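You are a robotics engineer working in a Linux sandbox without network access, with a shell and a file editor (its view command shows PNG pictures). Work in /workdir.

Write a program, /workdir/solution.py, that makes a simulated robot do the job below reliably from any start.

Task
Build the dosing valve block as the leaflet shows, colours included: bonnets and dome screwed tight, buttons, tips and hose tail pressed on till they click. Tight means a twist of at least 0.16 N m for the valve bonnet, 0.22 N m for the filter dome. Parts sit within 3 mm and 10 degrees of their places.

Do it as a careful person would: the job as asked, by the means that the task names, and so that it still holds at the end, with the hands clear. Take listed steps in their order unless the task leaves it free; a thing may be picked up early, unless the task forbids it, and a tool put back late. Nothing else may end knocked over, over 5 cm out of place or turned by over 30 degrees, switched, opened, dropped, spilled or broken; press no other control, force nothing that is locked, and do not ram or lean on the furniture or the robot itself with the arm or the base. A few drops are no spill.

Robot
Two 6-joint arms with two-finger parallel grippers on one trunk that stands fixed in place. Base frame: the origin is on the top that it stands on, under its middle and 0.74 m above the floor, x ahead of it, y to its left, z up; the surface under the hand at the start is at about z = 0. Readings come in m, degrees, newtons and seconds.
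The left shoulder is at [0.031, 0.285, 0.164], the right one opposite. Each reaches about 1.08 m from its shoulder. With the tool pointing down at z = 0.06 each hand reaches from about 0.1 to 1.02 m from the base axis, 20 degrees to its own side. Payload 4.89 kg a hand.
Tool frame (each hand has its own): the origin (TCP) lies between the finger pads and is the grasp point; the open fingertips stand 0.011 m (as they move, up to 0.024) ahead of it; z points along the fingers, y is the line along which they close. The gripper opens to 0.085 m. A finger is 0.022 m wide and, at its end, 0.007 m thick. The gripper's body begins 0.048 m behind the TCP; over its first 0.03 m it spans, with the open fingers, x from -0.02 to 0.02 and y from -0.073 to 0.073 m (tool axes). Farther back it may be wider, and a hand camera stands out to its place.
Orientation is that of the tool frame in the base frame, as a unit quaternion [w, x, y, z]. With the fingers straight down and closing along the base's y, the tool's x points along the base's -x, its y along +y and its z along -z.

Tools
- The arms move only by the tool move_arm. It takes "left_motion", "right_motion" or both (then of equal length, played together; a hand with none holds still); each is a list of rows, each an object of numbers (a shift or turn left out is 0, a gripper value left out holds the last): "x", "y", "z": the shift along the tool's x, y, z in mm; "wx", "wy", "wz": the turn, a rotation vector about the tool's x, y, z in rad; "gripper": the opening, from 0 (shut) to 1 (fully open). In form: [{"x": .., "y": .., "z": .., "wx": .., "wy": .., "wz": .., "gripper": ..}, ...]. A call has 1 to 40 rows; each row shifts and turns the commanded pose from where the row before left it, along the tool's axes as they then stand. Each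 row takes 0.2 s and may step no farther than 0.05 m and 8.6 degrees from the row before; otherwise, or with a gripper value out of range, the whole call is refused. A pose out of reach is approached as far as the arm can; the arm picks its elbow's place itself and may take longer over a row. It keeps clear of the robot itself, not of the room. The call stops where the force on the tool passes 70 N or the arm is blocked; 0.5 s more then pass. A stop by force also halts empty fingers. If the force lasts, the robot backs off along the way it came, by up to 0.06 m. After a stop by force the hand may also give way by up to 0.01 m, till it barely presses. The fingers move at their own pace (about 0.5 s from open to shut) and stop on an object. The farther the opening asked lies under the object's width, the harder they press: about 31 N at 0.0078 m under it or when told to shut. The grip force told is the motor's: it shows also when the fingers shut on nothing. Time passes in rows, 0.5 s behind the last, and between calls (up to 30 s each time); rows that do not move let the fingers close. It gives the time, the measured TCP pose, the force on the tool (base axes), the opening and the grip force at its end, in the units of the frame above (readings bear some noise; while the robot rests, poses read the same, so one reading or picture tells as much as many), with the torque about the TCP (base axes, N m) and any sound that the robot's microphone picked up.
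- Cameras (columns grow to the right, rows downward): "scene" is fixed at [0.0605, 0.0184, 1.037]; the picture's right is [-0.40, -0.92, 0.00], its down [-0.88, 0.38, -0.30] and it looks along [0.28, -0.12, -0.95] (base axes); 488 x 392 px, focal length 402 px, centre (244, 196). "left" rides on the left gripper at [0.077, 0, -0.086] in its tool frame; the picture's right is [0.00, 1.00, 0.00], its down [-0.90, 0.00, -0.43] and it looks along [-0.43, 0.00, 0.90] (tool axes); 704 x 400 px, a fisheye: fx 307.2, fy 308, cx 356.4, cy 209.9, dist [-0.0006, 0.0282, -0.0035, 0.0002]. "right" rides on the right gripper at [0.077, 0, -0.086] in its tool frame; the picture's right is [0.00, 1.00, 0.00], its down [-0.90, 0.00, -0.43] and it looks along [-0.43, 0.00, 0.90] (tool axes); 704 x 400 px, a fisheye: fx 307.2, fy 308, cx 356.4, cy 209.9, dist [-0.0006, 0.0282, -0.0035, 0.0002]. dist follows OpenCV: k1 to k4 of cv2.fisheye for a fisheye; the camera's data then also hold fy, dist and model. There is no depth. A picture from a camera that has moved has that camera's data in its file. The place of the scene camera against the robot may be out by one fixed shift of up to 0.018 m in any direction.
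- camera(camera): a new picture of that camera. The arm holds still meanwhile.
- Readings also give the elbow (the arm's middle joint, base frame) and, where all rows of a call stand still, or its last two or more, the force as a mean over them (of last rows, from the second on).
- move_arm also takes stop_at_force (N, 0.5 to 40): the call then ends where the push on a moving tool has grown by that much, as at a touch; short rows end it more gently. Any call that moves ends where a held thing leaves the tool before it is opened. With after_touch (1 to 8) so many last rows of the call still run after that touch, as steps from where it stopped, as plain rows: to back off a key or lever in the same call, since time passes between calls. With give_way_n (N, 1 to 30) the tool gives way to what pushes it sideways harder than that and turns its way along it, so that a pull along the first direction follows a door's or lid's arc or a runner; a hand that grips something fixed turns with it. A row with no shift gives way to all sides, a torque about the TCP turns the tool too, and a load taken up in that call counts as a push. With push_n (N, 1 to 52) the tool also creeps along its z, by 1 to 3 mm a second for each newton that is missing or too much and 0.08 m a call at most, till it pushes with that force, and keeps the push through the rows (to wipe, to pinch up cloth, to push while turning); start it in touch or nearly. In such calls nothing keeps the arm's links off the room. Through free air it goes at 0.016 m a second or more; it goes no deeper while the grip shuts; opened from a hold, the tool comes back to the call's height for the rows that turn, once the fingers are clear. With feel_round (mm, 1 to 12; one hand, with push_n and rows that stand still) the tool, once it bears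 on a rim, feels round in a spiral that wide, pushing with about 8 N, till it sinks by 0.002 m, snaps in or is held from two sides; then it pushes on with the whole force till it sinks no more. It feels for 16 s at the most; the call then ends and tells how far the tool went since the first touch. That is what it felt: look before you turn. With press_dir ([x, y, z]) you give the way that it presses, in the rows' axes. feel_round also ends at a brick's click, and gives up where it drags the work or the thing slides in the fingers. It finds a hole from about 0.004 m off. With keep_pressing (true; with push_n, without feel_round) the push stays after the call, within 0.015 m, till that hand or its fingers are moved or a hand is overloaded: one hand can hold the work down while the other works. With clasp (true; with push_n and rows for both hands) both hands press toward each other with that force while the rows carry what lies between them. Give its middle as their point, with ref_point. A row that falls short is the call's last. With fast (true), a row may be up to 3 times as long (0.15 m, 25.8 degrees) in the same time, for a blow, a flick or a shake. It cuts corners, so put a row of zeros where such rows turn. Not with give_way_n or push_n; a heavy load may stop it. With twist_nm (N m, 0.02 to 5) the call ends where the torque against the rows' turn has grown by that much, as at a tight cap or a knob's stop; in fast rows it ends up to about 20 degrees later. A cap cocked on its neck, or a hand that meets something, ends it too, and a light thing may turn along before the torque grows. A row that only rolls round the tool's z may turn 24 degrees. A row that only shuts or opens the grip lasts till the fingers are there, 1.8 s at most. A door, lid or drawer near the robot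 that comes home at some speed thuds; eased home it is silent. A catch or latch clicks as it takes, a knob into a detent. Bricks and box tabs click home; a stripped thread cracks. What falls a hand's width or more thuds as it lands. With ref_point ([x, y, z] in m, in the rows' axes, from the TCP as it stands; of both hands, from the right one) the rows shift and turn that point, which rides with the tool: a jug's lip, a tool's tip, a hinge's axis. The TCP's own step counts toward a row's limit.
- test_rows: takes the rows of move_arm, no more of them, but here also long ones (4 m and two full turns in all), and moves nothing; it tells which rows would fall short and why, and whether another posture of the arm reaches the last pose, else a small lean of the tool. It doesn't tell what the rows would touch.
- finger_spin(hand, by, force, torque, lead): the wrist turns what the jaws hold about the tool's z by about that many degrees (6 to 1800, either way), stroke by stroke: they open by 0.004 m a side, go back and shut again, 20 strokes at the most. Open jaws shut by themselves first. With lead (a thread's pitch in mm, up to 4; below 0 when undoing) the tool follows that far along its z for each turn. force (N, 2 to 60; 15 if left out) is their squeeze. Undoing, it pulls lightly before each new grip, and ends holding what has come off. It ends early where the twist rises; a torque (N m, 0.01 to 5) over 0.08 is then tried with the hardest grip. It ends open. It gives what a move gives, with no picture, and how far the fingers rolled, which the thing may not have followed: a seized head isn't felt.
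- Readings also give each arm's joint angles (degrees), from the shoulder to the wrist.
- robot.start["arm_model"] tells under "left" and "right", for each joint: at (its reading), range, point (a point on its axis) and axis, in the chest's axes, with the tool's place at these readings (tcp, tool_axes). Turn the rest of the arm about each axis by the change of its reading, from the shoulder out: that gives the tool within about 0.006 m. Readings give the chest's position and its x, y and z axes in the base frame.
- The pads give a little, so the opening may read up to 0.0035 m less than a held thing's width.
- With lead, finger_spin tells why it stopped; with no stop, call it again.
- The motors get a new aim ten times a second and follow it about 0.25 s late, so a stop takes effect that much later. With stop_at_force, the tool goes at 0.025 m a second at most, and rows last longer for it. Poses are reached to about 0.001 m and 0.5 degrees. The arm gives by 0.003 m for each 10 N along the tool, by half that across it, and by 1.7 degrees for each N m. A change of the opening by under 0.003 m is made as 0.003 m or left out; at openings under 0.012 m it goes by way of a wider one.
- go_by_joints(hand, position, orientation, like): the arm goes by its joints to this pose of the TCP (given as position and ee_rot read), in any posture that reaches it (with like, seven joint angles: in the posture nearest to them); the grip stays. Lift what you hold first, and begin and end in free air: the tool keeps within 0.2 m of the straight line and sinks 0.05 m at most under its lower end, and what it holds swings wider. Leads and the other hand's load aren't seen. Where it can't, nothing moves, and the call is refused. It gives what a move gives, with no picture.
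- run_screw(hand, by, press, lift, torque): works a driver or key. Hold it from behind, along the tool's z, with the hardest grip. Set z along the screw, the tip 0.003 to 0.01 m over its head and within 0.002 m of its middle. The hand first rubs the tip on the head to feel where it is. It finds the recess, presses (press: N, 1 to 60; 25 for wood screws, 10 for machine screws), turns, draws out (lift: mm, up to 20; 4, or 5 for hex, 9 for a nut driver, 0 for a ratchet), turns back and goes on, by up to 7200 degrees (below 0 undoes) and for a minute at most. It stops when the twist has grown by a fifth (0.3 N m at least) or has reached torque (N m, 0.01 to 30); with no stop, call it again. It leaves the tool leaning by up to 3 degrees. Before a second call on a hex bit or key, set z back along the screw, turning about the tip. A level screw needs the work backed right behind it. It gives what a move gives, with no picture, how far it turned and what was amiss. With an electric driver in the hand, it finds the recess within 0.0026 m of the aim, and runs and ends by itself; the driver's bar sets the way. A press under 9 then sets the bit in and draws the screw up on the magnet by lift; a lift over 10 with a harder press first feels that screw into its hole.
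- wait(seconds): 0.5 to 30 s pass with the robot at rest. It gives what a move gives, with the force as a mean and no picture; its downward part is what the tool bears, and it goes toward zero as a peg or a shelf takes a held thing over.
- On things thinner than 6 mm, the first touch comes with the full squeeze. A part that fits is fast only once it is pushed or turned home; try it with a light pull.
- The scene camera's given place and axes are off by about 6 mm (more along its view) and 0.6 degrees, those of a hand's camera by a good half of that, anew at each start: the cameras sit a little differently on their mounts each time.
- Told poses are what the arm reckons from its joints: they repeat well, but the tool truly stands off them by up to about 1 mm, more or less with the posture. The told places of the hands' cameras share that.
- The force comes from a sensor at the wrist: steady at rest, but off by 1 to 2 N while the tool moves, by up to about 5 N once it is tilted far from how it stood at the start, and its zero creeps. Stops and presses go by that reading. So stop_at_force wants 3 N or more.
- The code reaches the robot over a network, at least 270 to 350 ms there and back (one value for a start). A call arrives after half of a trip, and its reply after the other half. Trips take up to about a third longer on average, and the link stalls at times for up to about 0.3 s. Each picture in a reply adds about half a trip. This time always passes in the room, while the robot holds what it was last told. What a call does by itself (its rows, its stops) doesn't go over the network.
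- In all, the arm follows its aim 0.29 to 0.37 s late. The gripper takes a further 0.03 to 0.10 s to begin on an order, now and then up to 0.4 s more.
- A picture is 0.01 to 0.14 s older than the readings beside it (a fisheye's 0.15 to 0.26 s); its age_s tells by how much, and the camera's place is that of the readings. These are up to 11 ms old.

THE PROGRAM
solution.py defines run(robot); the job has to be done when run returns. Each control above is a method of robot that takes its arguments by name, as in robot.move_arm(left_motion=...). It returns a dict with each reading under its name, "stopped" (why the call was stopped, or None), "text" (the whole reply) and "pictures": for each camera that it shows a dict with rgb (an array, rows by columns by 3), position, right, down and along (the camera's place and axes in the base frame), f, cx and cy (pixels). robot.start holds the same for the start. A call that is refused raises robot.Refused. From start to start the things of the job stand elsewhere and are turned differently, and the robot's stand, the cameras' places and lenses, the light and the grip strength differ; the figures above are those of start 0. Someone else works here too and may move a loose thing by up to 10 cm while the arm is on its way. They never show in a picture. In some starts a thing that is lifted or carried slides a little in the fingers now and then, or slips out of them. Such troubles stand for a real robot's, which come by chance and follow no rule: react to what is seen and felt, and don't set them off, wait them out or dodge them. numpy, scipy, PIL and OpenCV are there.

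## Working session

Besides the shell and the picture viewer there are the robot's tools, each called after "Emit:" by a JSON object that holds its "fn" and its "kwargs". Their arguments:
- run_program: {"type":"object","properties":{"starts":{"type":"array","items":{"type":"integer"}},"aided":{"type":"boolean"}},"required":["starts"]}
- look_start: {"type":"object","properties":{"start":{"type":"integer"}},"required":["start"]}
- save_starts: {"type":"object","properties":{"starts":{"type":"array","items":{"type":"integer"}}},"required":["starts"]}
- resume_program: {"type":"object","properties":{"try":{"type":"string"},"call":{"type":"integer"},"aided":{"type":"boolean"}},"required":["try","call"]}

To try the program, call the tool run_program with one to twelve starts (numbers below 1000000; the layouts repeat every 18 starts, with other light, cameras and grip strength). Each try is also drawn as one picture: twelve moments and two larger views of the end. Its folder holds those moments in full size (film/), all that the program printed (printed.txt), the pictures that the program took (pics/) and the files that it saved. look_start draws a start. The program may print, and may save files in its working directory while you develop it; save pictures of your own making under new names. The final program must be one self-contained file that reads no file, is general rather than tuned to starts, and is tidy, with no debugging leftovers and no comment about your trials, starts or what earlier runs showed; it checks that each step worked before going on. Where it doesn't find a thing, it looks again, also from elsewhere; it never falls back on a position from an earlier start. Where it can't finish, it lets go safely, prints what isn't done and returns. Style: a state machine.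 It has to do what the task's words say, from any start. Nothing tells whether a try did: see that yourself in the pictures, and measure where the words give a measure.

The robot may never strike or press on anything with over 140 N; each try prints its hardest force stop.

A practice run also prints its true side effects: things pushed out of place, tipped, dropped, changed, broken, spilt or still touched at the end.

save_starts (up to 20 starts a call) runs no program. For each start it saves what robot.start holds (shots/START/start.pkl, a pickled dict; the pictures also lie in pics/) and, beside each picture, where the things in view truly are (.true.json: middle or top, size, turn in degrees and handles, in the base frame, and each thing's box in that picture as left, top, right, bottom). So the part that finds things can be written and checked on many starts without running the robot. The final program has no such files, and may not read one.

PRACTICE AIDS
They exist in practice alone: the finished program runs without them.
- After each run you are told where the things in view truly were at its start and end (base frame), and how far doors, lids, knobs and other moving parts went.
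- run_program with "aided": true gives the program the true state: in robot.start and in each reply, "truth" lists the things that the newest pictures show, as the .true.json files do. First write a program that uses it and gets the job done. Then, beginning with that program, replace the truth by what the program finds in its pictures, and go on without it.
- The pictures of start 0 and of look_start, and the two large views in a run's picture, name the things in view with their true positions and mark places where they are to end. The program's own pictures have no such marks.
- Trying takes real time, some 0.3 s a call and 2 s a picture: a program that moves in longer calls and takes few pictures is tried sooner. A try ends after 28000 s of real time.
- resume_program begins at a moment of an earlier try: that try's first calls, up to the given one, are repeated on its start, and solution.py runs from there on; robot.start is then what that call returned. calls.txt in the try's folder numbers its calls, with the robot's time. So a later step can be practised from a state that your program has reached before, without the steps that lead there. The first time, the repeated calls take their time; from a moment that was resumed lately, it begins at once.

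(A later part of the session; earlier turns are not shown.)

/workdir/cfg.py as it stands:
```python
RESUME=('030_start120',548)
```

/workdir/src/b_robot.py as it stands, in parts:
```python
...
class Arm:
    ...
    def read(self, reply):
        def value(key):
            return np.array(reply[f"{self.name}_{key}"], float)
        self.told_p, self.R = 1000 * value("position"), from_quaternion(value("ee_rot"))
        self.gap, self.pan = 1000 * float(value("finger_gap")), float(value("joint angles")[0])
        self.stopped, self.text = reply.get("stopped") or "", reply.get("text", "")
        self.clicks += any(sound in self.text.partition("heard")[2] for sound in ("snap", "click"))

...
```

```bash
cd /workdir; cat src/g_finding.py src/h_steps.py
```

```text
# ---------------------------------------------------------------- finding the parts

SURE, LIKELY, DOUBTFUL = 0.8, 0.5, 0.3      # scores of a match
LYING = {"stem": (98, 70), "nozzle": (90, 78), "hose tail": (90, 104), "gasket": ()}
RAISED = {"gasket": (0, 7), "tip": (0, 2)}       # by their stands
REVERSIBLE = ("spring", "gasket", "filter")


def resting(shape, point, axis):
    """The shape with this axis, lying or standing on the given point."""
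    r, z = shape.corners.T
    drop = (r * np.hypot(axis[0], axis[1]) - (z - shape.height / 2) * axis[2]).max()
    return Thing(shape, point + drop * UP, axis)


def axes_at(leans, apart):
    return [about_z(heading) @ about_y(lean)[:, 2] for lean in leans for heading in range(0, 360, apart)]


def lying_axes(shape):
    """The ways in which a shape can lie: on its head, level, or with one end of it on the ground."""
    return [-UP, *axes_at(LYING.get(shape.name, (90,)), 15)]


def disc(radius, step):
    points = lattice(*[np.arange(-radius, radius + 0.1, step)] * 2, [0], 0)[:, :3]
    return points[np.linalg.norm(points, axis=1) <= radius]


def merit(match):
    """A match's score, less for a lean in which a part hardly comes to rest."""
    return match.score * (0.7 if 0.5 < abs(match.axis[2]) < 0.94 else 1)


def beats(match, other):
    """Whether one of two matches of the same part is the better. The clear dome can pass for a bonnet."""
    if match.shape is DOME and other.shape is BONNET:
        return match.score > DOUBTFUL and np.linalg.norm(match.centre - other.centre) < 8
    return other.shape is match.shape and match.score >= other.score and match.overlaps(other)


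class Finder:
    """Finds parts in a set of pictures, in which the given solids may hide them."""

    def __init__(self, bench, views, screens=()):
        self.bench, self.views, self.screens = bench, views, screens

    def shown(self, view, points):
        shown = view.sees(points) & self.bench.in_sight(view.eye, points)
        if self.screens and shown.any():
            rays = unit(view.eye - points)
            for screen in self.screens:
                ahead = ((screen.centre - points) * rays).sum(axis=1, keepdims=True)
                near = np.linalg.norm(points + np.maximum(ahead, 0) * rays - screen.centre, axis=1) < screen.shape.reach
                along = np.maximum(ahead[near] + screen.shape.reach * np.linspace(-1, 1, 25), 1.5)
                walk = points[near, None] + along[..., None] * rays[near, None]
                shown[near] &= screen.distance(walk).min(axis=1) > -0.2
        return shown

    def around(self, point):
        """A finder with the three pictures that show a point best."""
        points = point + np.vstack([12 * np.eye(3), -12 * np.eye(3)[:2]])
        views = [view for view in self.views
                 if (view.sees(points) & self.bench.in_sight(view.eye, points)).mean() > 0.6]
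        return Finder(self.bench, sorted(views, key=lambda view: np.linalg.norm(view.eye - point))[:3], self.screens)

    def rate(self, thing, shifts):
        """How well the pictures bear out a thing's outline and paints, for each shifted copy of it."""
        total, weights = np.zeros(len(shifts)), 0.0
        for view in self.views:
            edges, tangents, faces, paints = thing.seen_from(view.eye)
            on_edge, on_face = np.split(self.shown(view, np.vstack([edges, faces])), [len(edges)])
            if on_edge.sum() < 8 or not on_face.any():
                continue
            thin = max(1, on_edge.sum() // 45) if len(shifts) > 1 else 1
            outline = view.support(edges[on_edge][::thin], tangents[on_edge][::thin], shifts)
            pixels, paints = view.project(faces[on_face][::thin] + shifts[:, None]), paints[on_face][::thin]
            colour = sum(view.read(paint, pixels[:, paints == paint]).sum(axis=1) for paint in set(paints))
            total += on_edge.mean() * outline * ramp(colour / len(paints), 0.25, 0.9)
            weights += on_edge.mean()
        return total / max(weights, 0.5 * len(self.views), 0.5) / thing.shape.par

    def slid(self, thing, shifts=np.zeros((1, 3))):
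        """The thing, shifted by the best of the given shifts."""
        scores = self.rate(thing, shifts)
        return replace(thing, centre=thing.centre + shifts[scores.argmax()], score=float(scores.max()))

    def edges_of(self, thing, reach):
        """For each piece of a thing's outline in each picture: where it is, and what View.find_edges tells."""
        pieces = [(np.zeros((0, 3)), np.zeros(0), np.zeros(0, bool), np.zeros((0, 3)))]
        for view in self.views:
            edges, tangents, _, _ = thing.seen_from(view.eye)
            seen = self.shown(view, edges)
            if seen.any():
                pieces.append((edges[seen], *view.find_edges(edges[seen], tangents[seen], reach)))
        return [np.concatenate(column) for column in zip(*pieces)]

    def snugness(self, thing):
        """The share of a thing's outline that lies right on an edge of the pictures."""
        _, offsets, found, _ = self.edges_of(thing, 2)
        return (found * np.exp(-(offsets / 0.7) ** 2)).sum() / (len(found) + 5)

    def refine(self, thing, spread, axes=np.eye(3)):
        """Moves a thing onto the pictures' edges; spread says how far it may shift along and turn about the axes."""
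        strayed = np.zeros(6)
        for reach in (4, 3, 2, 2):
            points, offsets, found, slopes = self.edges_of(thing, reach)
            slopes = np.hstack([slopes @ axes, np.radians(np.cross(points - thing.centre, slopes)) @ axes])
            # The errors along an outline hang together, so a picture counts as a few readings only.
            trust = min(1, np.sqrt((20 * len(self.views) + 1) / (found.sum() + 1)))
            step = robust_step(slopes[found], offsets[found], max(0.5, reach / 4), trust * np.array(spread), strayed)
            strayed += step
            thing = replace(thing, centre=thing.centre + axes @ step[:3], axis=rotation(axes @ step[3:]) @ thing.axis)
        return self.slid(thing)

    def settle(self, thing):
        """Refines a guess; a thing stands straight unless leaning fits it clearly better."""
        free = self.refine(thing, [6, 6, 2, 10, 10, 10])
        if abs(free.axis[2]) < 0.98:
            return free
        straight = self.refine(replace(free, axis=np.sign(free.axis[2]) * UP), [6, 6, 1, 0.01, 0.01, 0.01])
        return free if free.score > straight.score + 0.06 else straight

    def search(self, shape, point, axes, radius, tries=3):
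        """The best match of a shape near a point, resting with one of the given axes; None if there is none."""
        finder = self.around(point)
        if not finder.views:
            return None
        shifts = disc(radius, np.linalg.norm(finder.views[0].eye - point) / 125)
        grounds = self.bench.ground(point + shifts)
        guesses = [finder.slid(resting(shape, np.append(point[:2], ground + raised), axis), shifts[grounds == ground])
                   for ground, axis in product(set(grounds), axes)
                   for raised in (RAISED.get(shape.name, (0,)) if axis[2] > 0.9 else (0,))]
        guesses = sorted(guesses, key=merit, reverse=True)[:tries]
        return max((finder.settle(guess) for guess in guesses if guess.score > 0.25), key=merit, default=None)

    def tidied(self, thing):
        """The thing, no lower than the ground lets it be, and right side up if that is all the same."""
        if thing.shape.name in REVERSIBLE and thing.lean > 90:
            thing = thing.flipped()
        lowest = resting(thing.shape, np.append(thing.centre[:2], self.bench.ground(thing.centre)), thing.axis).centre
        return replace(thing, centre=lowest) if 0 < lowest[2] - thing.centre[2] < 3 else thing

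    def examine(self, shape, point, radius):
        """The best match of a shape that rests near a point in any way, with its two ends told apart."""
        match = self.search(shape, point, [UP, *lying_axes(shape), *axes_at((35, 72), 20)], radius, tries=6)
        if match and shape.name not in REVERSIBLE:
            along, aside = (a.ravel() for a in np.mgrid[-4:4.1:0.5, -2:2.1:0.5])
            ways, shifts = [match], np.outer(along, match.axis) + np.outer(aside, level(heading_of(match.axis) + 90))
            for _ in range(3):
                flips = [replace(ways[-1], axis=-about_z(turn) @ ways[-1].axis) for turn in (0, -4, 4)]
                ways.append(self.settle(max((self.slid(flip, shifts) for flip in flips), key=lambda flip: flip.score)))
            match = max(ways, key=lambda way: self.snugness(way) + way.score - 0.3 * (way.lean > 130))
        return match and self.tidied(match)

    def follow(self, thing):
        """Where a resting thing is now, if it has moved by a few millimetres at most."""
        spread = [2, 2, 0.3, 0.01, 0.01, 0.01 if thing.lean < 1 else 5]
        return max((self.refine(start, spread) for start in (thing, self.slid(thing, disc(6, 0.8)))),
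                   key=lambda match: match.score - 0.03 * np.linalg.norm(match.centre - thing.centre))

    def in_hand(self, thing, tool_R, was_up):
        """Where a held thing sits between the pads: about as it was taken, or where it has slid down to.

        was_up is the direction that pointed up when it was taken.
        """
        swing = 0.01 if thing.shape is SPRING else 1        # its coils would pass for the ends of a leaning spring
        shifts = np.vstack([np.outer(np.arange(-14, 5, 0.8), unit(up)) for up in (UP, UP + was_up, was_up)])
        turned = [replace(thing, axis=rotation(angle * swing * tool_R[:, 1]) @ thing.axis)
                  for angle in range(-24, 25, 6)]
        swung = max((self.slid(guess, shifts) for guess in turned), key=lambda guess: guess.score)
        matches = [(self.refine(thing, [1, 0.3, 0.5, 0.5, swing, 0.5], tool_R), 0),
                   (self.refine(self.slid(thing, shifts), [1, 0.3, 1, 0.5, swing, 0.5], tool_R), 0.25),
                   (self.refine(swung, [2, 0.3, 2, 0.5, 6 * swing, 0.5], tool_R), 0.6)]
        return max(matches, key=lambda match: match[0].score + 2 * self.snugness(match[0]) - match[1])[0]

    def in_place(self, step):
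        """The part of a step as it sits in or over its place; None if it isn't there."""
        rises = np.arange(-2, step.rim - step.home + 2, 0.5)
        home = step.thing(self.bench.block, step.home)
        seen = self.refine(self.slid(home, np.outer(rises, UP)), [0.3, 0.6, 3, 3, 3, 0.01])
        if step.shape is GASKET:
            seen = max(seen, *self.askew(home, step.rim), key=lambda match: match.score + self.snugness(match))
        return seen if seen.score > DOUBTFUL else None

    def askew(self, ring, rim):
        """Matches of a ring that hangs on the rim of its boss, with its low side swung out."""
        out, rise = (a.ravel() for a in np.mgrid[0:14:1.5, rim - 9:rim + 2:1.5])
        guesses = [self.slid(replace(ring, axis=axis), np.outer(out, level(heading_of(axis))) + np.outer(rise, UP))
                   for axis in axes_at((10, 20, 30, 40), 15)]
        return [self.refine(guess, [2, 2, 2, 6, 6, 6]) for guess in sorted(guesses, key=lambda guess: -guess.score)[:4]]

    def block_now(self):
        """The block as the pictures show it, if they bear that out; else as it was known."""
        block = self.bench.block
        marks = self.refine(Landmarks(LANDMARKS[0][0], block.origin, block.R[:, 0]), [1, 1, 0.01, 0.01, 0.01, 0.2])
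        return marks.block if self.snugness(marks) > 0.4 else block

    def survey(self, wanted, known, mirages=(), area=None):
        """Looks for the wanted shapes all over the pictures or in an area, keeping off the things already known.

        Gives as many of the best matches as are wanted, and the runners-up.
        """
        plan = Plan(self.views, lambda points: self.bench.ground(points) + 11, self.bench.in_sight)
        free, clutter, matches = self.bench.open_ground(plan.points), plan.clutter(), []
        if area:
            free &= area.distance(plan.points) < 50
        for upright, shape in product((True, False), sorted(wanted, key=lambda shape: shape.paint in GREYS)):
            likely = cv2.GaussianBlur(plan.paint(shape.paint), (0, 0), shape.radius / 2 / plan.STEP)
            if shape.paint in GREYS:
                likely = clutter * (0.7 + likely) * (upright | (self.bench.stands.away > 6))
                for thing in known + [match for match in matches if match.score > SURE]:
                    likely *= thing.distance(plan.points) > 8
            radius = max(14, (0.7 if shape.paint in GREYS else 0.4) * shape.height)
            for spot in plan.peaks(likely * free, 0.06, 0.7 * shape.radius + 10, 50 if upright else 20):
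                sure = [match for match in matches if match.score > SURE]
                if not upright and sum(match.shape is shape for match in sure) >= wanted[shape]:
                    break
                if any(thing.distance(spot) < (8 if thing.shape is shape else 0) for thing in known + sure):
                    continue
                match = self.search(shape, spot, [UP] if upright else lying_axes(shape), radius)
                if match and self.bench.open_ground(match.centre) and not any(map(match.overlaps, known)):
                    match = replace(self.tidied(match), score=match.score * self.credit(match, mirages))
                    matches = [other for other in matches if not beats(match, other)]
                    matches += [] if any(beats(other, match) for other in matches) else [match]
        found, spares = [], []
        for match in sorted(matches, key=lambda match: match.score * (1 - match.lean / 500), reverse=True):
            if match.score > DOUBTFUL and not any(map(match.overlaps, found)):
                rivals = sum(thing.shape is match.shape for thing in found)
                (found if rivals < wanted[match.shape] else spares).append(match)
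        return found, spares

    def credit(self, match, mirages):
        """How far a match can be trusted: less if it fits loosely, lies on the block or has been refuted before."""
        on_block = self.bench.ground(match.centre) > self.bench.table + MAT_HEIGHT + 1
        refuted = any(mirage.shape is match.shape and mirage.overlaps(match) for mirage in mirages)
        return min(1, self.around(match.centre).snugness(match) / 0.45) * 0.6 ** (int(on_block) + refuted)


# ---------------------------------------------------------------- the leaflet's steps

@dataclass(frozen=True)
class Step:
    """Where a part goes on the block. The heights are those of its foot over the block's top."""
    shape: Shape
    x: float
    y: float
    rim: float          # where it meets what it goes into or over
    caught: float       # from where on it can be let go
    home: float         # where it ends
    push: float = 0.0       # N, with which it is pushed there
    clicks: bool = False
    torque: float = 0.0     # N m, for a part that is screwed on

    def __str__(self):
        colour = f"{self.shape.paint} " if self.shape.name in ("stem", "button", "nozzle", "tip") else ""
        column = {LEFT: "left", MIDDLE: "middle", RIGHT: "right"}[self.y]
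        return f"{colour}{self.shape.name} ({column})"

    @property
    def place(self):
        return self.x, self.y

    def thing(self, block, foot):
        return Thing(self.shape, block.point(self.x, self.y, foot + self.shape.height / 2), UP, 1.0)


VALVES = {MIDDLE: ("blue", "white", "yellow"), RIGHT: ("red", "black", "purple")}
STEPS = [
    Step(GASKET, 0, LEFT, 18, 18.5, 0),
    *(Step(SEAT, 0, y, 16, 12.5, 10, push=6) for y in VALVES),
    Step(FILTER, 0, LEFT, 18, 13, 10, push=6),
    *(Step(STEMS[paints[0]], 0, y, 24, 8, 0, push=5) for y, paints in VALVES.items()),
    *(Step(SPRING, 0, y, 72, 45, 30) for y in VALVES),
    Step(DOME, 0, LEFT, 52, 13, 5.5, torque=0.3),
    *(Step(BONNET, 0, y, 72, 10, 2, torque=0.22) for y in VALVES),
    *(Step(BUTTONS[paints[0]], 0, y, 72, 68.5, 63.5, push=14, clicks=True) for y, paints in VALVES.items()),
    *(Step(NOZZLES[paints[1]], FRONT, y, 0, -8, -17, push=8) for y, paints in VALVES.items()),
    Step(TAIL, FRONT, LEFT, 0, -7, -12, push=16, clicks=True),
    *(Step(TIPS[paints[2]], FRONT, y, 18, 15, 8.5, push=15, clicks=True) for y, paints in VALVES.items())]


@dataclass(frozen=True)
class Hold:
    """How the jaws take a shape. The heights are counted along its axis."""
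    width: float        # what they close on
    low: float          # the stretch that has this width
    high: float
    height: float       # the point that they aim at
    depth: float        # how far the fingertips reach past it
    squeeze: float = 0.0    # the opening asked
    beside: float = 0.0     # how far off the axis they close

    def bears_out(self, gap):
        """Whether the shut jaws read as they do on the part."""
        return max(self.squeeze + 1.2, self.width - 4) < gap < self.width + 2


HOLDS = {"gasket": Hold(9.4, 0, 5, 2.5, 1.3, squeeze=6, beside=16.7),
         "seat": Hold(21.8, 1.5, 14, 11, 3, squeeze=16.5),
         "filter": Hold(20, 0, 42, 31, 6),
         "stem": Hold(7.8, 29, 70, 54, 7),
         "spring": Hold(14.2, 0, 20, 13, 5),
         "dome": Hold(38.6, 11, 56, 38, 7),
         "bonnet": Hold(39.4, 0, 50, 38, 7),
         "button": Hold(25.8, 0, 11, 8, 4),
         "nozzle": Hold(21.8, 17, 35, 27, 5),
         "hose tail": Hold(11.6, 24, 45, 35, 7),
         "tip": Hold(13.4, 10, 22, 16.3, 3.5)}
TOPPLING = ("stem", "hose tail", "tip")     # can't be stood on the mat
```

```bash
cd /workdir; cat src/i_planning.py
```

```text
# ---------------------------------------------------------------- planning

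TOUCH = 0.7             # the least room that a planned pose leaves
CLEAR = 22.0            # of a held part over the rim that it is to pass
TALLEST = 92.0          # what a loose part may reach over the table
SHOVE = 25.0
HEADINGS = np.arange(-210, 211, 15)


def elbow_room(points):
    """How far points lie from the nearer shoulder, up to the distance at which it is no longer in the way."""
    return np.minimum(np.hypot(points[..., 0] - SHOULDER[0], -abs(points[..., 1]) - SHOULDER[1]), 320)


@dataclass
class Grasp:
    arm: Arm
    pose: Pose          # where the jaws close
    hold: Hold
    opening: float      # with which they come down
    held: Thing         # the part in the tool's frame
    goal: Pose = None   # where the part is let go
    staged: bool = False    # whether that is a spot on the mat, from where it is taken anew

    @property
    def width(self):
        return self.hold.width

    @property
    def by_the_ends(self):
        return abs(self.held.axis[1]) > 0.7

    @property
    def slant(self):
        """The tilt of the tool at which the part is upright."""
        return float(np.degrees(np.arctan2(self.held.axis[0], -self.held.axis[2])))

    @property
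    def flat(self):
        """The tilt of the tool at which the part lies level."""
        return self.pose.tilt if self.by_the_ends else min(wrap(self.slant + np.array([-90, 90])), key=abs)

    @property
    def rights(self):
        """Whether the arm can tilt the part upright."""
        return not self.by_the_ends and -62 < self.slant < 72

    def pose_for(self, centre, heading, tilt):
        """The tool pose that brings the part's middle to a point."""
        pose = Pose(centre, heading, tilt)
        return pose.shifted(-pose.R @ self.held.centre)


class Planner:
    """Chooses poses and ways that keep the arms off the bench, the given things and each other.

    shake adds that much chance to the costs, so that a new try differs from the last.
    """

    def __init__(self, bench, arms, things, shake=0.0):
        self.bench, self.arms, self.things = bench, arms, things
        self.centres = np.array([thing.centre for thing in things]).reshape(-1, 1, 3)
        self.reaches = np.array([thing.shape.reach for thing in things])
        self.resting = {arm: arm_balls(arm.side, arm.rest) for arm in arms}
        self.shake, self.dice = shake, np.random.default_rng(int(shake))

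    def room(self, arm, pose, gap, held=None):
        """The least distance of the hand and what it holds from anything, less a margin for the bulk."""
        limbs = arm_balls(arm.side, pose)
        if limbs is None or arm.bars(pose):
            return -np.inf
        hand = [finger_balls(round(min(gap, FULL_GAP), 1)), HAND_BODY + [0, 0, 0, 5]] + ([held.balls()] if held else [])
        hand = carried(np.vstack(hand), pose)
        balls = np.vstack([hand, limbs[OUTER] + [0, 0, 0, 10]])
        points, radii = balls[:, :3], balls[:, 3]
        near = (np.linalg.norm(points - self.centres, axis=-1) - radii).min(axis=1) - self.reaches < 15
        solids = self.bench.solids + [thing for thing, is_near in zip(self.things, near) if is_near]
        other = next(balls for owner, balls in self.resting.items() if owner is not arm)
        return min(gap_between(limbs, other) - 30, gap_between(hand, np.vstack([limbs[ROOT], other[ROOT]])) - 14,
                   *((solid.distance(points) - radii).min() for solid in solids))

    def finger_room(self, pose, gap, *solids):
        """The least distance of the fingers from the things and from the given solids."""
        balls = carried(finger_balls(round(gap, 1)), pose)
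        near = [thing for thing in self.things if np.linalg.norm(thing.centre - pose.p) < 110]
        return min(((solid.distance(balls[:, :3]) - balls[:, 3]).min() for solid in (*near, *solids)), default=np.inf)

    def route(self, arm, goal, gap, held=None):
        """The stops of a free way up, across and down to a pose; None if there is none.

        The fingers take the given opening at the first stop.
        """
        if arm.bars(goal):
            return None
        start, hub = arm.pose, Pose(np.array([330.0, 170 * arm.side, 0]))
        height = max(start.p[2], goal.p[2])
        if np.linalg.norm((goal.p - start.p)[:2]) > 40:
            hang = np.linalg.norm(held.centre) + held.shape.reach if held else 0
            height = max(height, self.bench.table + TALLEST + max(hang, fingertip(0)))
        for margin in (10, 3):
            for via in ([], [replace(start, tilt=0), replace(goal, tilt=0)], [hub]):
                for lift in (0, 20, 45, 80, 130):
                    stops = [arm.raised(pose, height + lift) for pose in (start, *via, goal)]
                    passed = [(stops[0], between) for between in np.linspace(gap, arm.gap, 4)]
                    passed += [(pose, gap) for a, b in zip(stops, stops[1:]) for pose in eased(a, b, 16)]
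                    if all(self.room(arm, *state, held) > margin for state in passed):
                        return stops + [goal]
        return None

    def viewpoints(self, arm, thing, direction):
        """Free poses from which the camera sees a thing from about this direction, the best first."""
        options = []
        for heading, tilt in product(HEADINGS[::2], (-25, -12, 0, 14, 28, 45, 62)):
            pose = Pose(thing.centre, heading, tilt)
            miss = angle_between(pose.R @ arm.camera.told_R[:, 2], -direction)
            cost = miss + 0.05 * abs(heading - arm.pose.heading) + 0.04 * abs(heading) + 0.05 * abs(tilt)
            options += [(cost + 0.3 * more, pose.shifted(pose.R @ [-6, 0, -24 - thing.shape.reach - more]))
                        for more in (0, 25, 60, 110)]
        for _, pose in sorted(options, key=lambda option: option[0]):
            eye = pose.p + pose.R @ arm.camera.told_p
            if (self.bench.in_sight(eye, thing.centre)
                    and all(self.room(arm, pose.shifted(rise * UP), FULL_GAP) > 6 for rise in (0, 25))):
                yield pose

    def grasps(self, thing, cost_of):
        """The free ways to take a thing, the best first; cost_of may rule one out by None."""
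        queue = [(cost + self.shake * self.dice.random(), k, 0, grasp)
                 for k, (cost, grasp) in enumerate(self.choices(thing))]
        heapq.heapify(queue)
        whole = Planner(self.bench, self.arms, self.things + [thing])
        while queue:
            cost, k, stage, grasp = heapq.heappop(queue)
            if stage == 2:
                yield grasp
                continue
            more = self.cost_of_room(grasp, whole) if stage else cost_of(grasp)
            if more is not None:
                heapq.heappush(queue, (cost + more, k, stage + 1, grasp))

    def cost_of_room(self, grasp, whole):
        """None where the hand can't come down, shut and lift; whole is a planner that also knows the part."""
        arm, pose = grasp.arm, grasp.pose
        if whole.room(arm, pose, grasp.opening) < TOUCH:
            return None
        hover = arm.over(pose)
        if any(whole.room(arm, pose.toward(hover, share), grasp.opening) < TOUCH for share in (0.33, 1)):
            return None
        shut = self.finger_room(pose, grasp.width)
        if (shut < 1.5 or whole.room(arm, pose, grasp.width + 3) < -0.5
                or self.room(arm, arm.raised(pose, 190), grasp.opening) < 10):
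            return None
        return 12 * sum([shut < 4, *(self.room(arm, pose, grasp.opening + wider) < TOUCH for wider in (3, 6))])

    def above_ground(self, pose, width):
        """The pose, raised so far that the fingertips clear the ground."""
        corners = carried(lattice([-11, 11], [-width / 2 - 3, width / 2 + 3], [fingertip(width)], 0), pose)[:, :3]
        return pose.shifted(max(0, (self.bench.ground(corners) + TOUCH + 0.2 - corners[:, 2]).max()) * UP)

    def ways_across(self, thing):
        """Poses at which the pads close on enough of a thing's sides, each with its cost."""
        hold = HOLDS[thing.shape.name]
        plumb = abs(thing.axis[2]) > 0.99
        headings = HEADINGS if plumb else heading_of(thing.axis) + np.arange(-360, 361, 180)
        tilts = (0, 12, -12, 25, -25, 40, 55, -45, 65) if plumb else range(-60, 71, 5)
        if self.bench.on_rails(thing):      # its wall is taken between them
            headings = self.bench.block.heading + np.array([-105, -90, -75, 75, 90, 105])
        shifts = [(0, 0), (3, 0), (6, 0)] if plumb else list(product(np.arange(-12, 13, 2.0), (0, 3)))
        band = np.array([thing.at(height) for height in np.arange(hold.low + 0.25, hold.high, 0.5)])
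        tip = fingertip(hold.width)
        for heading, tilt in product(headings[abs(headings) < 235], tilts):
            aimed = Pose(thing.at(hold.height), heading, tilt)
            R = aimed.R
            aimed = self.above_ground(aimed.shifted(R @ [0, hold.beside, hold.depth - tip]), hold.width)
            for slide, rise in shifts:
                pose = aimed.shifted(slide * thing.axis + rise * UP)
                x, _, z = ((band - pose.p) @ R).T
                contact = 0.5 * ((abs(x) < 10) & (z < tip - 0.8)).sum()
                if contact >= min(4.5, 0.5 * (hold.high - hold.low)):
                    cost = 2.5 * max(0, 10 - contact) + (2 if plumb else 0.4) * abs(slide) + 2 * rise
                    yield cost, pose, hold, thing.held_at(pose)

    def ways_along(self, thing):
        """Poses at which the pads close on the ends of a lying thing, each with its cost."""
        shape = thing.shape
        hold = Hold(shape.height, 0, shape.height, shape.height / 2, 0)
        headings = heading_of(thing.axis) + np.arange(-270, 271, 180)
        for heading, tilt, depth in product(headings[abs(headings) < 235], range(-40, 41, 10), (0.8, 0.3, -0.2)):
            pose = Pose(thing.centre, heading, tilt)
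            pose = pose.shifted(pose.R[:, 2] * (depth * shape.radius - fingertip(hold.width)))
            pose = self.above_ground(pose, hold.width)
            held = thing.held_at(pose)
            past = fingertip(hold.width) - held.centre[2]
            if past + shape.sections[[0, -1], 0].min() > 5 and abs(held.centre[0]) < 8:
                yield 80 - 20 * past / shape.radius, pose, hold, held

    def choices(self, thing):
        """The conceivable ways to take a thing, each with its cost."""
        ways = list(self.ways_across(thing))
        if thing.shape.name in REVERSIBLE and thing.lean > 30:
            ways += self.ways_across(thing.flipped())
        elif 80 < thing.lean < 100:
            ways += self.ways_along(thing)
        return [(cost + 0.08 * abs(pose.heading) + 4 * (12 - spare) + 10 * arm.parked
                 + 0.1 * max(0, -arm.side * (pose.p[1] + 30)), Grasp(arm, pose, hold, hold.width + spare, held))
                for (cost, pose, hold, held), arm, spare in product(ways, self.arms, (12, 7))]

    def cost_to_right(self, grasp):
        if not grasp.rights:
            return None
        tilt, slant = grasp.pose.tilt, grasp.slant
        return abs(tilt) if abs(slant - tilt) < 10 else ((tilt - 15) ** 2 + (slant - 10) ** 2) / 100

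    def cost_to_fit(self, grasp, step):
        """None where the fingers are in the way, or where a part to be screwed isn't held along the tool."""
        if not grasp.rights or (step.torque and abs(grasp.slant) > 13):
            return None
        pose = grasp.pose_for(step.thing(self.bench.block, step.caught).centre, 0, grasp.slant)
        if self.finger_room(pose, grasp.width, self.bench.steps[-1], *self.bench.bosses) < TOUCH:
            return None
        return self.cost_to_right(grasp)

    def way_in(self, grasp, step):
        """The pose at which a grasp has brought its part far enough into its place; None if there is none."""
        centre, width = step.thing(self.bench.block, step.caught).centre, grasp.width
        for heading in sorted(HEADINGS, key=lambda heading: abs(heading) + 0.3 * abs(heading - grasp.pose.heading)):
            pose = grasp.pose_for(centre, heading, grasp.slant)
            if all(self.room(grasp.arm, pose.shifted(rise * UP), gap) > TOUCH for rise, gap in (
                    (0, width), (0, width + 8), (20, width + 8), (step.rim - step.caught + 50, width))):
                return pose
        return None

    def free_spots(self, near):
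        """Points on the mat with room around them."""
        x, y = np.meshgrid(np.arange(-200.0, 51, 10), np.arange(-360.0, 361, 10))
        points = self.bench.block.point(x.ravel(), y.ravel(), MAT_HEIGHT - BLOCK_HEIGHT)
        solids = [*self.bench.steps[1:], *self.bench.obstacles, *self.things]
        room = np.min([solid.distance(points + 10 * UP) for solid in solids], axis=0)
        costs = np.linalg.norm(points - near, axis=1) - 8 * np.minimum(room, 55) - 3 * elbow_room(points)
        costs[room < 34] = np.inf
        while np.isfinite(costs.min()):
            spot = points[costs.argmin()]
            yield spot
            costs[np.linalg.norm(points - spot, axis=1) < 50] = np.inf

    def ways_down(self, grasp, upright):
        """Poses that stand or lay the held part on the mat, each with the part as it then rests."""
        tilt = grasp.slant if upright else grasp.flat
        headings = sorted(HEADINGS[::2], key=lambda heading: abs(heading - grasp.pose.heading) + 0.5 * abs(heading))
        for spot in islice(self.free_spots(grasp.pose.p), 10):
            for heading in headings:
                rested = resting(grasp.held.shape, spot, Pose(spot, heading, tilt).R @ grasp.held.axis)
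                pose = grasp.pose_for(rested.centre, heading, tilt)
                if all(self.room(grasp.arm, pose.shifted((rise + 1.5) * UP), grasp.width + wider) > TOUCH
                       for rise, wider in ((0, 0), (0, 10), (HOVER + 40, 10))):
                    yield pose, rested
                    if upright:
                        break

    def stagings(self, thing, upright):
        """Grasps that stand or lay a thing on the mat, each with the thing as it then rests."""
        cost_of = self.cost_to_right if upright else lambda grasp: 0.5 * max(abs(grasp.pose.tilt), abs(grasp.flat))
        offered = set()
        for grasp in islice(self.grasps(thing, cost_of), 20):
            for goal, rested in self.ways_down(grasp, upright):
                key = (*np.round(rested.centre[:2] / 20), *np.round(3 * rested.axis))
                if key not in offered:
                    offered.add(key)
                    yield replace(grasp, goal=goal, staged=True), rested

    def plan(self, thing, step, regrasps=2):
        """A grasp that fits the thing, or else sets it down so that it can be fitted; None if there is none."""
        for grasp in islice(self.grasps(thing, lambda grasp: self.cost_to_fit(grasp, step)), 20):
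            goal = self.way_in(grasp, step)
            if goal:
                return replace(grasp, goal=goal)
        for more, upright in product(range(regrasps), (True, False)):
            if upright and thing.shape.name in TOPPLING or not upright and step.torque and not more:
                continue
            for grasp, rested in islice(self.stagings(thing, upright), 5 if more or upright else 40):
                if self.plan(rested, step, more):
                    return grasp
        return None

    def shoves(self, thing):
        """Ways to push a thing into the open with shut fingers, the best first: the arm, from where and to where."""
        bench, options = self.bench, []
        foot = np.append(thing.centre[:2], bench.ground(thing.centre))
        solids = [*(step for step in bench.steps if step.distance(step.centre * [1, 1, 0] + (foot[2] + 1) * UP) < 0),
                  *bench.obstacles, *self.things]
        for heading in heading_of(thing.axis) + np.arange(0, 360, 30):
            path = thing.centre + np.outer(np.arange(10, SHOVE + 1, 5), level(heading))
            room = np.min([solid.distance(path) for solid in solids], axis=0)
            if room.min() > thing.shape.radius and elbow_room(path[-1]) > min(elbow_room(foot), 190):
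                lengthwise = abs(level(heading) @ thing.axis)
                gain = min(room[-1], 45) + 25 * lengthwise + 2.5 * elbow_room(path[-1])
                options.append((self.shake * self.dice.random() - gain, heading))
        for (_, heading), arm in product(sorted(options), self.arms):
            way = level(heading)
            for tilt, turn, rise in product((0, 30, 50), sorted(HEADINGS[::2], key=abs)[:7], (1, 5, 9.5)):
                pose = Pose(foot, turn, tilt)
                pose = self.above_ground(pose.shifted(-fingertip(0) * pose.R[:, 2]), 0).shifted(rise * UP)
                poses = [pose.shifted(along * way) for along in np.arange(-thing.shape.reach - 26, 0, 3)]
                depths = np.array([(balls[:, 3] - thing.distance(balls[:, :3])).max()
                                   for balls in (carried(finger_balls(0), pose) for pose in poses)])
                if depths[0] < -3 and depths.max() > 3:
                    touch = poses[np.argmax(depths > 0)]
                    start, end = touch.shifted(-9 * way), touch.shifted(SHOVE * way)
                    passed = [start, *eased(start, end, 8), arm.over(start), arm.over(end)]
                    if all(self.room(arm, pose, 0) > TOUCH for pose in passed):
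                        yield arm, start, end
                        break
```

```bash
cd /workdir; cat src/j_job.py
```

```text
# ---------------------------------------------------------------- the job

# Poses (x, y on the arm's own side, z, tilt) from which an arm sees its half of the table.
SWEEP = [(450, 330, 210, -12), (380, 330, 200, 10), (290, 330, 190, 28),
         (290, 110, 190, 28), (380, 110, 200, 10), (450, 110, 210, -12)]
SWEEP_SHIFTS = [(0, 0, 0), (-20, 70, 10), (0, -70, 20)]
# Poses (x, y, z from the block's origin, heading, tilt) from which a camera is calibrated.
CALIBRATION = [(35, 0, 87, 0, -20), (-10, 0, 77, 0, 0), (-65, 0, 67, 0, 25),
               (-35, 35, 67, -80, 45), (-35, -35, 67, 80, 45)]
OVER_RIM, PAST_RIM = 23.0, 33.5     # openings that bring the fingertips over a boss's rim, and past it
PATIENCE = 20           # setbacks in one step


class Job:
    """The state machine. Each state is a method that returns the next one; None ends the job.

    After survey, each step of the leaflet goes through
        choose > (inspect) > plan > approach > pick > carry > aim > insert > (screw or press) > check
    and finish > report end the job. Where that doesn't run straight:
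        a part that isn't where it was, or has left the jaws:  (lost >) search > choose
        one that the jaws can't get round:                     plan > clear > approach or shove > inspect
        one that they fail to take:                            pick > miss > (shove >) inspect
        one that can't be fitted as it is held:                (put_aside > carry >) aim > set_down > inspect
        one that doesn't sit right:                            check > press, unhook, tamp or plan
    """

    def __init__(self, robot):
        self.robot = robot
        self.arms = [Arm(robot, "right"), Arm(robot, "left")]
        self.arm = self.arms[0]     # the one at work; the other is parked
        self.bench = None
        self.done = set()           # of the steps
        self.tries = Counter()      # in this step, by kind
        self.loose = []             # the parts on the bench, but for the one that is worked on
        self.hunches = []           # weak matches, to be looked at if a part is missing
        self.mirages = []           # matches that a closer look didn't bear out
        self.part = self.grasp = self.last_seen = None
        self.fast = False           # whether the part has clicked home or is screwed tight

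    def run(self):
        state = self.survey
        while state:
            try:
                state = state()
            except self.robot.Refused as refusal:
                print("Refused:", refusal)
                self.arm.adopt()
                state = self.report if state == self.finish else self.finish

    # ------------------------------------------------------------ what the states share

    @property
    def to_do(self):
        return [step for step in STEPS if step not in self.done]

    @property
    def step(self):
        return self.to_do[0]

    @property
    def fitted(self):
        return [step.thing(self.bench.block, step.home) for step in STEPS if step in self.done]

    @property
    def holding(self):
        return self.grasp is not None and self.grasp.hold.bears_out(self.arm.gap)

    @property
    def held(self):
        return self.grasp.held.carried_by(self.arm)

    def foot(self, thing):
        """The height of a thing's foot over the block's top."""
        return thing.at(0)[2] - self.bench.block.origin[2]

    def missing(self):
        """How many of each shape are still needed and not known to lie anywhere."""
        return Counter(step.shape for step in self.to_do) - Counter(thing.shape for thing in self.loose)

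    def planner(self, *more):
        things = self.loose + self.fitted + [thing for thing in more if thing]
        return Planner(self.bench, self.arms, things, shake=6.0 * self.tries["setback"])

    def finder(self, views, *more):
        screens = [thing for thing in (*self.loose, *self.fitted, *more) if thing.score > LIKELY]
        return Finder(self.bench, views, screens)

    def setback(self, state):
        self.tries["setback"] += 1
        return state if self.tries["setback"] < PATIENCE else self.finish

    def way_to(self, goal, gap, held=None):
        """The stops of a free way to a pose that the arm can follow; None if there is none."""
        for _ in range(4):
            stops = self.planner(self.part).route(self.arm, goal, gap, held)
            if not stops or self.arm.reaches(*stops):
                return stops
        return None

    def travel(self, goal, gap=FULL_GAP):
        """Takes the empty hand to a pose by a free way, opening it aloft; tells whether it got there."""
        arm, stops = self.arm, self.way_to(goal, gap)
        if stops and abs(arm.gap - gap) > 1.5:
            if not arm.move(stops.pop(0)):
                return False
            arm.grip(gap)
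        return bool(stops) and arm.move(*stops)

    def park(self):
        arm = self.arm
        if not arm.parked and not (self.bench and self.travel(arm.rest, arm.gap)):
            arm.move(arm.pose.at_height(max(250, arm.pose.p[2])), arm.rest)

    def use(self, arm):
        if arm is not self.arm:
            self.park()
            self.arm = arm

    def use_arm_near(self, point):
        if self.arm.side * (point[1] + 30) < -150:
            self.use(next(arm for arm in self.arms if arm is not self.arm))

    def look_at(self, thing, directions):
        """Pictures of a thing from about the given directions."""
        views = []
        for direction in directions:
            poses = islice(self.planner(self.part).viewpoints(self.arm, thing, direction), 8)
            if any(self.travel(pose) for pose in poses):
                views.append(self.arm.look())
        return views

    def sweep(self):
        """Pictures of the whole table, from other places each time."""
        shift, views = SWEEP_SHIFTS[self.tries["sweep"] % len(SWEEP_SHIFTS)], []
        self.tries["sweep"] += 1
        for arm in sorted(self.arms, key=lambda arm: arm is not self.arm):
            self.use(arm)
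            if not self.bench:
                arm.grip(0)
            for x, y, z, tilt in SWEEP:
                pose = Pose((np.array([x, y, z], float) + shift) * [1, arm.side, 1], 0, tilt)
                if self.travel(pose, 0) if self.bench else arm.move(pose):
                    views.append(arm.look())
        return views

    def calibrate(self, arm, block):
        """Calibrates an arm's camera; gives the block as that arm sees it, or None."""
        self.use(arm)
        poses, views = [Pose(block.point(x, y, z), heading, tilt) for x, y, z, heading, tilt in CALIBRATION], []
        arm.move(arm.pose.at_height(max(210, arm.pose.p[2])), poses[0].at_height(210))
        arm.grip(FULL_GAP)
        for pose in poses:
            arm.move(pose)
            views.append(arm.look())
        block = calibrate(arm.camera, views, block)
        if block:
            balance_white(arm.camera, views, block)
        arm.adopt()
        arm.move(poses[1], poses[1].at_height(210))
        return block

    def let_go(self):
        self.arm.grip(self.grasp.width + 8)
        self.arm.rise(HOVER + 5)
        self.grasp = None

    # ------------------------------------------------------------ states: finding

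    def survey(self):
        """Calibrates both cameras on the block, and maps the bench and the parts."""
        if self.tries["sweep"] == len(SWEEP_SHIFTS):
            return self.finish
        self.arms[1].move(self.arms[1].rest)
        views = self.sweep()
        rough = find_block(views)
        blocks = {arm: rough and self.calibrate(arm, rough) for arm in reversed(self.arms)}
        block, other = (blocks[arm] for arm in self.arms)
        if not (block and other and np.linalg.norm(block.origin - other.origin) < 3.5):
            return self.survey
        for arm in self.arms:
            arm.camera.offset = block.origin - blocks[arm].origin
            arm.adopt()
        for view in views:
            view.update()
        self.bench = Bench(block, find_leaflet([view for view in views if view.eye[0] > 300], block))
        self.bench.find_props(views)
        self.loose, self.hunches = Finder(self.bench, views).survey(self.missing(), [])
        self.tries.clear()
        return self.choose

    def choose(self):
        """Takes up the part for the next step."""
        if not self.to_do:
            return self.finish
        candidates = [thing for thing in self.loose if thing.shape is self.step.shape]
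        if not candidates:
            return self.search
        self.part = max(candidates, key=lambda thing: min(thing.score, SURE) - thing.lean / 500)
        self.loose.remove(self.part)
        plain = self.part.score > SURE and self.part.lean < 1 and self.part.shape is not SPRING
        return self.plan if plain else self.inspect

    def inspect(self):
        """Looks at the part from close by and from several sides."""
        part = self.part
        self.use_arm_near(part.centre)
        front = self.bench.block.heading + 180
        if 25 < part.lean < 155:
            ends = [sign * level(heading_of(part.axis)) for sign in (1, -1)]
            directions = [UP + 0.3 * level(front), *(UP + 1.1 * end for end in ends)]
        else:
            directions = [UP + 0.8 * level(front + turn) for turn in (-50, 50)]
        finder = self.finder(self.look_at(part, directions))
        self.part = seen = finder.examine(part.shape, part.centre, 30)
        if seen and seen.score > LIKELY and finder.snugness(seen) > 0.25 and not any(map(seen.overlaps, self.fitted)):
            self.loose = [thing for thing in self.loose if not (thing.overlaps(seen) and thing.score < seen.score)]
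            return self.plan
        self.part, self.last_seen = None, part.centre if part.score > LIKELY else None
        self.mirages.append(part)
        return self.setback(self.choose)

    def search(self):
        """Looks for the missing parts: around where one was last, then at the hunches, and then all over."""
        self.part, known = None, self.loose + self.fitted
        if self.last_seen is not None:
            area = Thing(AREA, np.append(self.last_seen[:2], self.bench.ground(self.last_seen) + 10), UP)
            self.last_seen = None
            self.use_arm_near(area.centre)
            views = self.look_at(area, [UP + 0.5 * level(heading) for heading in (100, 180, -100)])
            found, spares = self.finder(views).survey(self.missing(), known, self.mirages, area)
            self.tries["search"] += 1
            self.loose += [thing for thing in found if thing.score > (SURE if self.tries["search"] > 2 else LIKELY)]
            self.hunches = found + spares + self.hunches
            return self.choose
        for hunch in self.hunches if self.tries["hunch"] < 3 * (1 + self.tries["sweep"]) else ():
            if hunch.shape is self.step.shape and not any(map(hunch.overlaps, known + self.mirages)):
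                self.tries["hunch"] += 1
                self.part = hunch
                return self.inspect
        if self.tries["sweep"] == len(SWEEP_SHIFTS):
            return self.finish
        views, self.loose = self.sweep(), []
        self.loose, self.hunches = self.finder(views).survey(self.missing(), self.fitted, self.mirages)
        return self.choose

    # ------------------------------------------------------------ states: taking

    def plan(self):
        if self.part.shape is not self.step.shape:      # it was only in the way
            self.loose.append(self.part)
            return self.choose
        self.grasp = self.planner().plan(self.part, self.step)
        return self.approach if self.grasp else self.setback(self.clear)

    def clear(self):
        """Takes a neighbour away, if it is the parts around that keep the jaws off this one."""
        part = self.part
        if Planner(self.bench, self.arms, self.fitted).plan(part, self.step, regrasps=1):
            for other in sorted(self.loose, key=lambda thing: thing.distance(part.centre))[:3]:
                rest = [part, *(thing for thing in self.loose if thing is not other)]
                upright = other.lean < 10 and other.shape.name not in TOPPLING
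                for grasp, _ in Planner(self.bench, self.arms, rest + self.fitted).stagings(other, upright):
                    self.loose, self.part, self.grasp = rest, other, grasp
                    return self.approach
        return self.shove

    def shove(self):
        """Pushes a part that the jaws can't get round into the open."""
        for arm, start, end in islice(self.planner().shoves(self.part), 3):
            self.use(arm)
            if self.travel(arm.over(start), 0) and arm.reaches(start, end):
                if arm.feel(start):
                    arm.feel(end, step=3)
                self.part = replace(self.part, centre=self.part.centre + (arm.p - start.p) * [0.75, 0.75, 0])
                arm.rise()
                break
        return self.inspect

    def approach(self):
        """Brings the open jaws over the part, and makes sure that it is still there."""
        grasp, arm, self.grasp = self.grasp, self.grasp.arm, None
        self.use(arm)
        if not self.travel(arm.over(grasp.pose), grasp.opening):
            return self.setback(self.plan)
        arm.reaches(grasp.pose, arm.raised(grasp.pose, 180), arm.raised(grasp.goal, 180), grasp.goal)
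        if arm.bars(grasp.pose) or arm.bars(grasp.goal):
            return self.plan
        finder = self.finder([arm.look()])
        seen = finder.follow(self.part)
        if seen.score + 1.5 * finder.snugness(seen) < 0.55:
            self.tries["doubt"] += 1
            if self.tries["doubt"] % 2:     # the close look that follows counts for more than this one
                return self.setback(self.inspect)
            seen = self.part
        shift, turn = seen.centre - self.part.centre, angle_between(seen.axis, self.part.axis)
        self.part = seen
        if np.linalg.norm(shift) > 3 or turn > 6:
            return self.setback(self.plan)
        self.grasp = replace(grasp, pose=grasp.pose.shifted(shift * [1, 1, 0]))
        return self.pick

    def pick(self):
        """Takes the part; a cap that sits on its thread is undone first."""
        arm, grasp = self.arm, self.grasp
        arm.feel(grasp.pose.toward(arm.over(grasp.pose), 0.66), grasp.pose)
        if np.linalg.norm(arm.p - grasp.pose.p) > 1.2:
            arm.feel(grasp.pose, step=1.5)
        if arm.p[2] < grasp.pose.p[2] + 2.5:
            arm.grip(grasp.hold.squeeze)
        held = self.part.held_at(arm)
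        if self.holding and self.step.torque and self.part.overlaps(self.step.thing(self.bench.block, self.step.home)):
            for _ in range(3):
                arm.spin(-1800, 2 * self.step.torque)
                if self.holding:
                    break
        if not self.holding:
            return self.miss
        if self.bench.on_rails(self.part):
            self.bench.note_rails(self.part)
        held.centre[1] = -grasp.hold.beside
        if held.shape is GASKET:        # it centres itself on the pad inside it
            held.centre[0] = 0
        held.axis = unit(held.axis * ([0, 1, 0] if grasp.by_the_ends else [1, 0, 1]))
        grasp.held, self.part = held, None
        arm.rise()
        return self.carry

    def miss(self):
        """The jaws didn't get the part. If that goes on, other ways are tried, and then it is pushed elsewhere."""
        arm, grasp, self.grasp = self.arm, self.grasp, None
        arm.grip(grasp.opening)
        arm.rise()
        self.tries["miss"] += 1
        if self.tries["miss"] > 1:
            arm.barred.append(grasp.pose)
        return self.setback(self.inspect if self.tries["miss"] % 4 else self.shove)

    def carry(self):
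        """Takes the part to over its place, or to over the spot where it is to be set down."""
        grasp, step = self.grasp, self.step
        if not self.holding:
            return self.lost
        goal = grasp.goal.shifted((CLEAR if grasp.staged else CLEAR + step.rim - step.caught) * UP)
        stops = self.way_to(goal, grasp.width, grasp.held)
        arrived = bool(stops) and self.arm.move(*stops, step=30)
        if not self.holding:
            return self.lost
        return self.aim if arrived else self.setback(self.put_aside)

    def lost(self):
        """The part has left the jaws."""
        self.last_seen, self.grasp = self.held.centre, None
        self.arm.rise(20)
        return self.setback(self.search)

    def put_aside(self):
        """Finds a spot on the mat for a held part that can't be fitted as it is held."""
        grasp, planner = replace(self.grasp, pose=self.arm.pose), self.planner()
        for upright in (True, False) if grasp.rights and grasp.held.shape.name not in TOPPLING else (False, True):
            for goal, _ in planner.ways_down(grasp, upright):
                self.grasp = replace(grasp, goal=goal, staged=True)
                return self.carry
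        return self.finish

    def set_down(self):
        arm, grasp = self.arm, self.grasp
        spot = grasp.held.carried_by(grasp.goal)
        tilt = grasp.slant if spot.lean < 45 else grasp.goal.tilt
        axis = Pose(spot.centre, grasp.goal.heading, tilt).R @ grasp.held.axis
        self.part = resting(spot.shape, np.append(spot.centre[:2], self.bench.ground(spot.centre)), axis)
        pose = grasp.pose_for(self.part.centre, grasp.goal.heading, tilt)
        if arm.feel(pose.shifted(5 * UP)):
            arm.feel(pose.shifted(-6 * UP), force=3.5, step=1.5)
        self.let_go()
        return self.inspect

    # ------------------------------------------------------------ states: fitting

    def aim(self):
        """Sees how the part sits in the jaws, and where the block is from here."""
        arm, grasp = self.arm, self.grasp
        view = arm.look()
        seen = Finder(self.bench, [view]).in_hand(self.held, arm.R, arm.R @ grasp.pose.R[2])
        if seen.score > DOUBTFUL and seen.shape is not GASKET:
            grasp.held = seen.held_at(arm)
        if grasp.staged:
            return self.set_down
        self.bench.block = self.finder([view], replace(self.held, score=1)).block_now()
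        return self.insert if grasp.rights else self.setback(self.put_aside)

    def insert(self):
        """Lowers the part into its place until it bears there."""
        arm, grasp, step = self.arm, self.grasp, self.step

        def at(foot):
            return grasp.pose_for(step.thing(self.bench.block, foot).centre, grasp.goal.heading, grasp.slant)

        def stuck():
            return self.holding and self.foot(self.held) > step.caught + 1

        arm.clicks = 0
        self.tries["insert"] += 1
        if arm.feel(at(step.rim + 12), at(step.rim + 4)):
            arm.feel(at(step.home - 2), step=2.5)
        if step.shape is GASKET:        # a fingertip has met the boss; the ring is dropped over it from here
            arm.hit(at(self.foot(self.held) + 0.3))
            self.let_go()
            return self.check
        if stuck() and step.shape is not SEAT:      # pushed harder, the soft seat would turn in the jaws
            arm.feel(at(step.home - 2), force=8, step=1.5)
        if stuck() and step.shape is not SPRING:
            arm.feel_round()
        if stuck():
            arm.move(at(step.rim + CLEAR), step=10)
            return self.setback(self.aim if self.tries["insert"] % 2 else self.put_aside)
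        if self.holding and step.push and not arm.clicks:
            way = self.foot(self.held) - step.home + step.push / 2
            arm.feel(arm.pose.shifted(-way * UP), force=step.push, step=1.2)
        if self.holding and step.torque:
            return self.screw
        self.let_go()
        self.fast = arm.clicks > 0
        return self.press if step.clicks and not self.fast else self.check

    def over_gasket(self, aside, height, gap):
        """The pose with the fingertips at this height, closing along the gasket's slope, shifted to its high side."""
        uphill = heading_of(-self.part.axis)
        point = self.bench.block.point(self.step.x, self.step.y, height + fingertip(gap))
        return Pose(point + aside * level(uphill), uphill % 180 - 90)

    def unhook(self):
        """Frees a gasket that hangs on the rim of its boss: pulls its high side out, presses it flat and rubs it on."""
        arm, rim, at = self.arm, self.step.rim, self.over_gasket
        off = np.linalg.norm((self.part.centre - at(0, 0, 0).p)[:2])
        if self.travel(at(-off - 3, rim + 20, 0), 0):
            arm.feel(at(-off - 3, rim + 1, 0), step=2.5)
            arm.feel(at(6, rim + 1, 0), force=3, step=0.8)
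            arm.move(at(-3, rim + 1, 0), at(-3, rim + 14, 0), at(-1, rim + 14, OVER_RIM), step=5)
            arm.grip(OVER_RIM)
            arm.feel(at(0, rim - 1, OVER_RIM), force=9, step=2)
            arm.drag(at(5, 0, 0).p - at(0, 0, 0).p)
            arm.rise(35)
        return self.check

    def tamp(self):
        """Pushes the gasket down with a fingertip on either side of its boss."""
        if self.travel(self.over_gasket(0, self.step.rim + 20, PAST_RIM), PAST_RIM):
            self.arm.feel(self.over_gasket(0, GASKET.height + 1, PAST_RIM), force=10, step=2.5)
            self.arm.rise(35)
        return self.check

    def screw(self):
        """Takes the cap anew, with the hand right over its thread, and turns it until it is tight."""
        arm, step, hold = self.arm, self.step, self.grasp.hold
        height = self.foot(self.held) + hold.height - hold.depth + fingertip(hold.width)
        arm.grip(hold.width + 10)
        arm.feel(Pose(self.bench.block.point(step.x, step.y, height), arm.pose.heading))
        arm.grip(0)
        arm.push(8)
        rolled = 0
        for _ in range(4):
            rolled += arm.spin(1500, step.torque)
            self.fast = "torque asked for" in arm.stopped
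            if self.fast:
                break
        self.let_go()
        return self.tick_off if self.fast and abs(rolled - THREAD_TURN) < 200 else self.check

    def press(self):
        """Presses the part home from above with shut fingers."""
        arm, step = self.arm, self.step
        top = Pose(self.bench.block.point(step.x, step.y, step.home + step.shape.height + fingertip(0)))
        self.part, arm.clicks = step.thing(self.bench.block, step.caught), 0
        self.tries["press"] += 1
        if self.travel(top.shifted(25 * UP), 0):
            arm.feel(top.shifted(-3 * UP), step=2.5)
            arm.push(28 if step.clicks else 12)
            if step.clicks and not arm.clicks and not self.fast:
                arm.push(min(36, 16 + 6 * self.tries["press"]), wiggle=2)
            arm.rise(30)
        self.fast = self.fast or arm.clicks > 0
        return self.check

    def check(self):
        """Looks whether the part sits where it should; if not, it is pressed or fitted anew."""
        step, block = self.step, self.bench.block
        self.part = place = step.thing(block, step.home)
        views = self.look_at(place, [UP + 1.1 * level(block.heading + 180 + 40 * (-1) ** k * (k > 0))
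                                     for k in range(1 + 2 * bool(self.tries["check"]))])
        self.tries["check"] += 1
        self.part = self.finder(views, *block.marks).in_place(step)
        seated = (self.part and self.foot(self.part) < step.home + 2 and self.part.lean < 6
                  and (step.shape is not GASKET or self.part.score > SURE))
        if seated and (self.fast or not step.torque and (not step.clicks or self.tries["press"] > 1)):
            return self.tick_off
        if not seated and len(views) < 2:
            return self.setback(self.check)
        if not self.part:
            self.strike_off_lost(views)
            self.last_seen = place.centre
            return self.setback(self.search)
        if step.shape is GASKET:
            high_side = self.foot(self.part) + GASKET.radius * np.sin(np.radians(self.part.lean))
            return self.setback(self.tamp if high_side < step.rim - 3 and self.part.lean < 18 else self.unhook)
        return self.setback(self.press if step.push and self.tries["press"] < 3 else self.plan)

    def tick_off(self):
        self.done.add(self.step)
        self.part, self.fast = None, False
        self.tries.clear()
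        return self.choose

    def strike_off_lost(self, views):
        """Takes back the steps whose parts have come out together with the missing one."""
        for step in [step for step in STEPS[::-1] if step in self.done and step.place == self.step.place]:
            self.done.remove(step)
            if self.finder(views, *self.bench.block.marks).in_place(step):
                self.done.add(step)
                break

    def finish(self):
        """Lets go of what is held and parks the arms."""
        if self.holding:
            self.arm.feel(self.arm.pose.at_height(self.bench.table))
            self.let_go()
        self.park()
        return self.report

    def report(self):
        if self.to_do:
            print("Not done:", ", ".join(map(str, self.to_do)))


def run(robot):
    Job(robot).run()
```

```bash
cd /workdir; : > cfg.py; cat src/*.py > solution.py; cp solution.py good_032.py; python -c "
import ast,re
src=open('solution.py').read()
t=ast.parse(src)
names=[n.name for n in ast.walk(t) if isinstance(n,(ast.FunctionDef,ast.ClassDef))]
for n in t.body:
    if isinstance(n,ast.Assign):
        for tg in n.targets:
            names+= [x.id for x in ast.walk(tg) if isinstance(x,ast.Name)]
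for n in set(names):
    if len(re.findall(r'\b'+n+r'\b',src))<2: print('unused',n)
import solution
print('ok')
"
```

```text
unused __str__
ok
```

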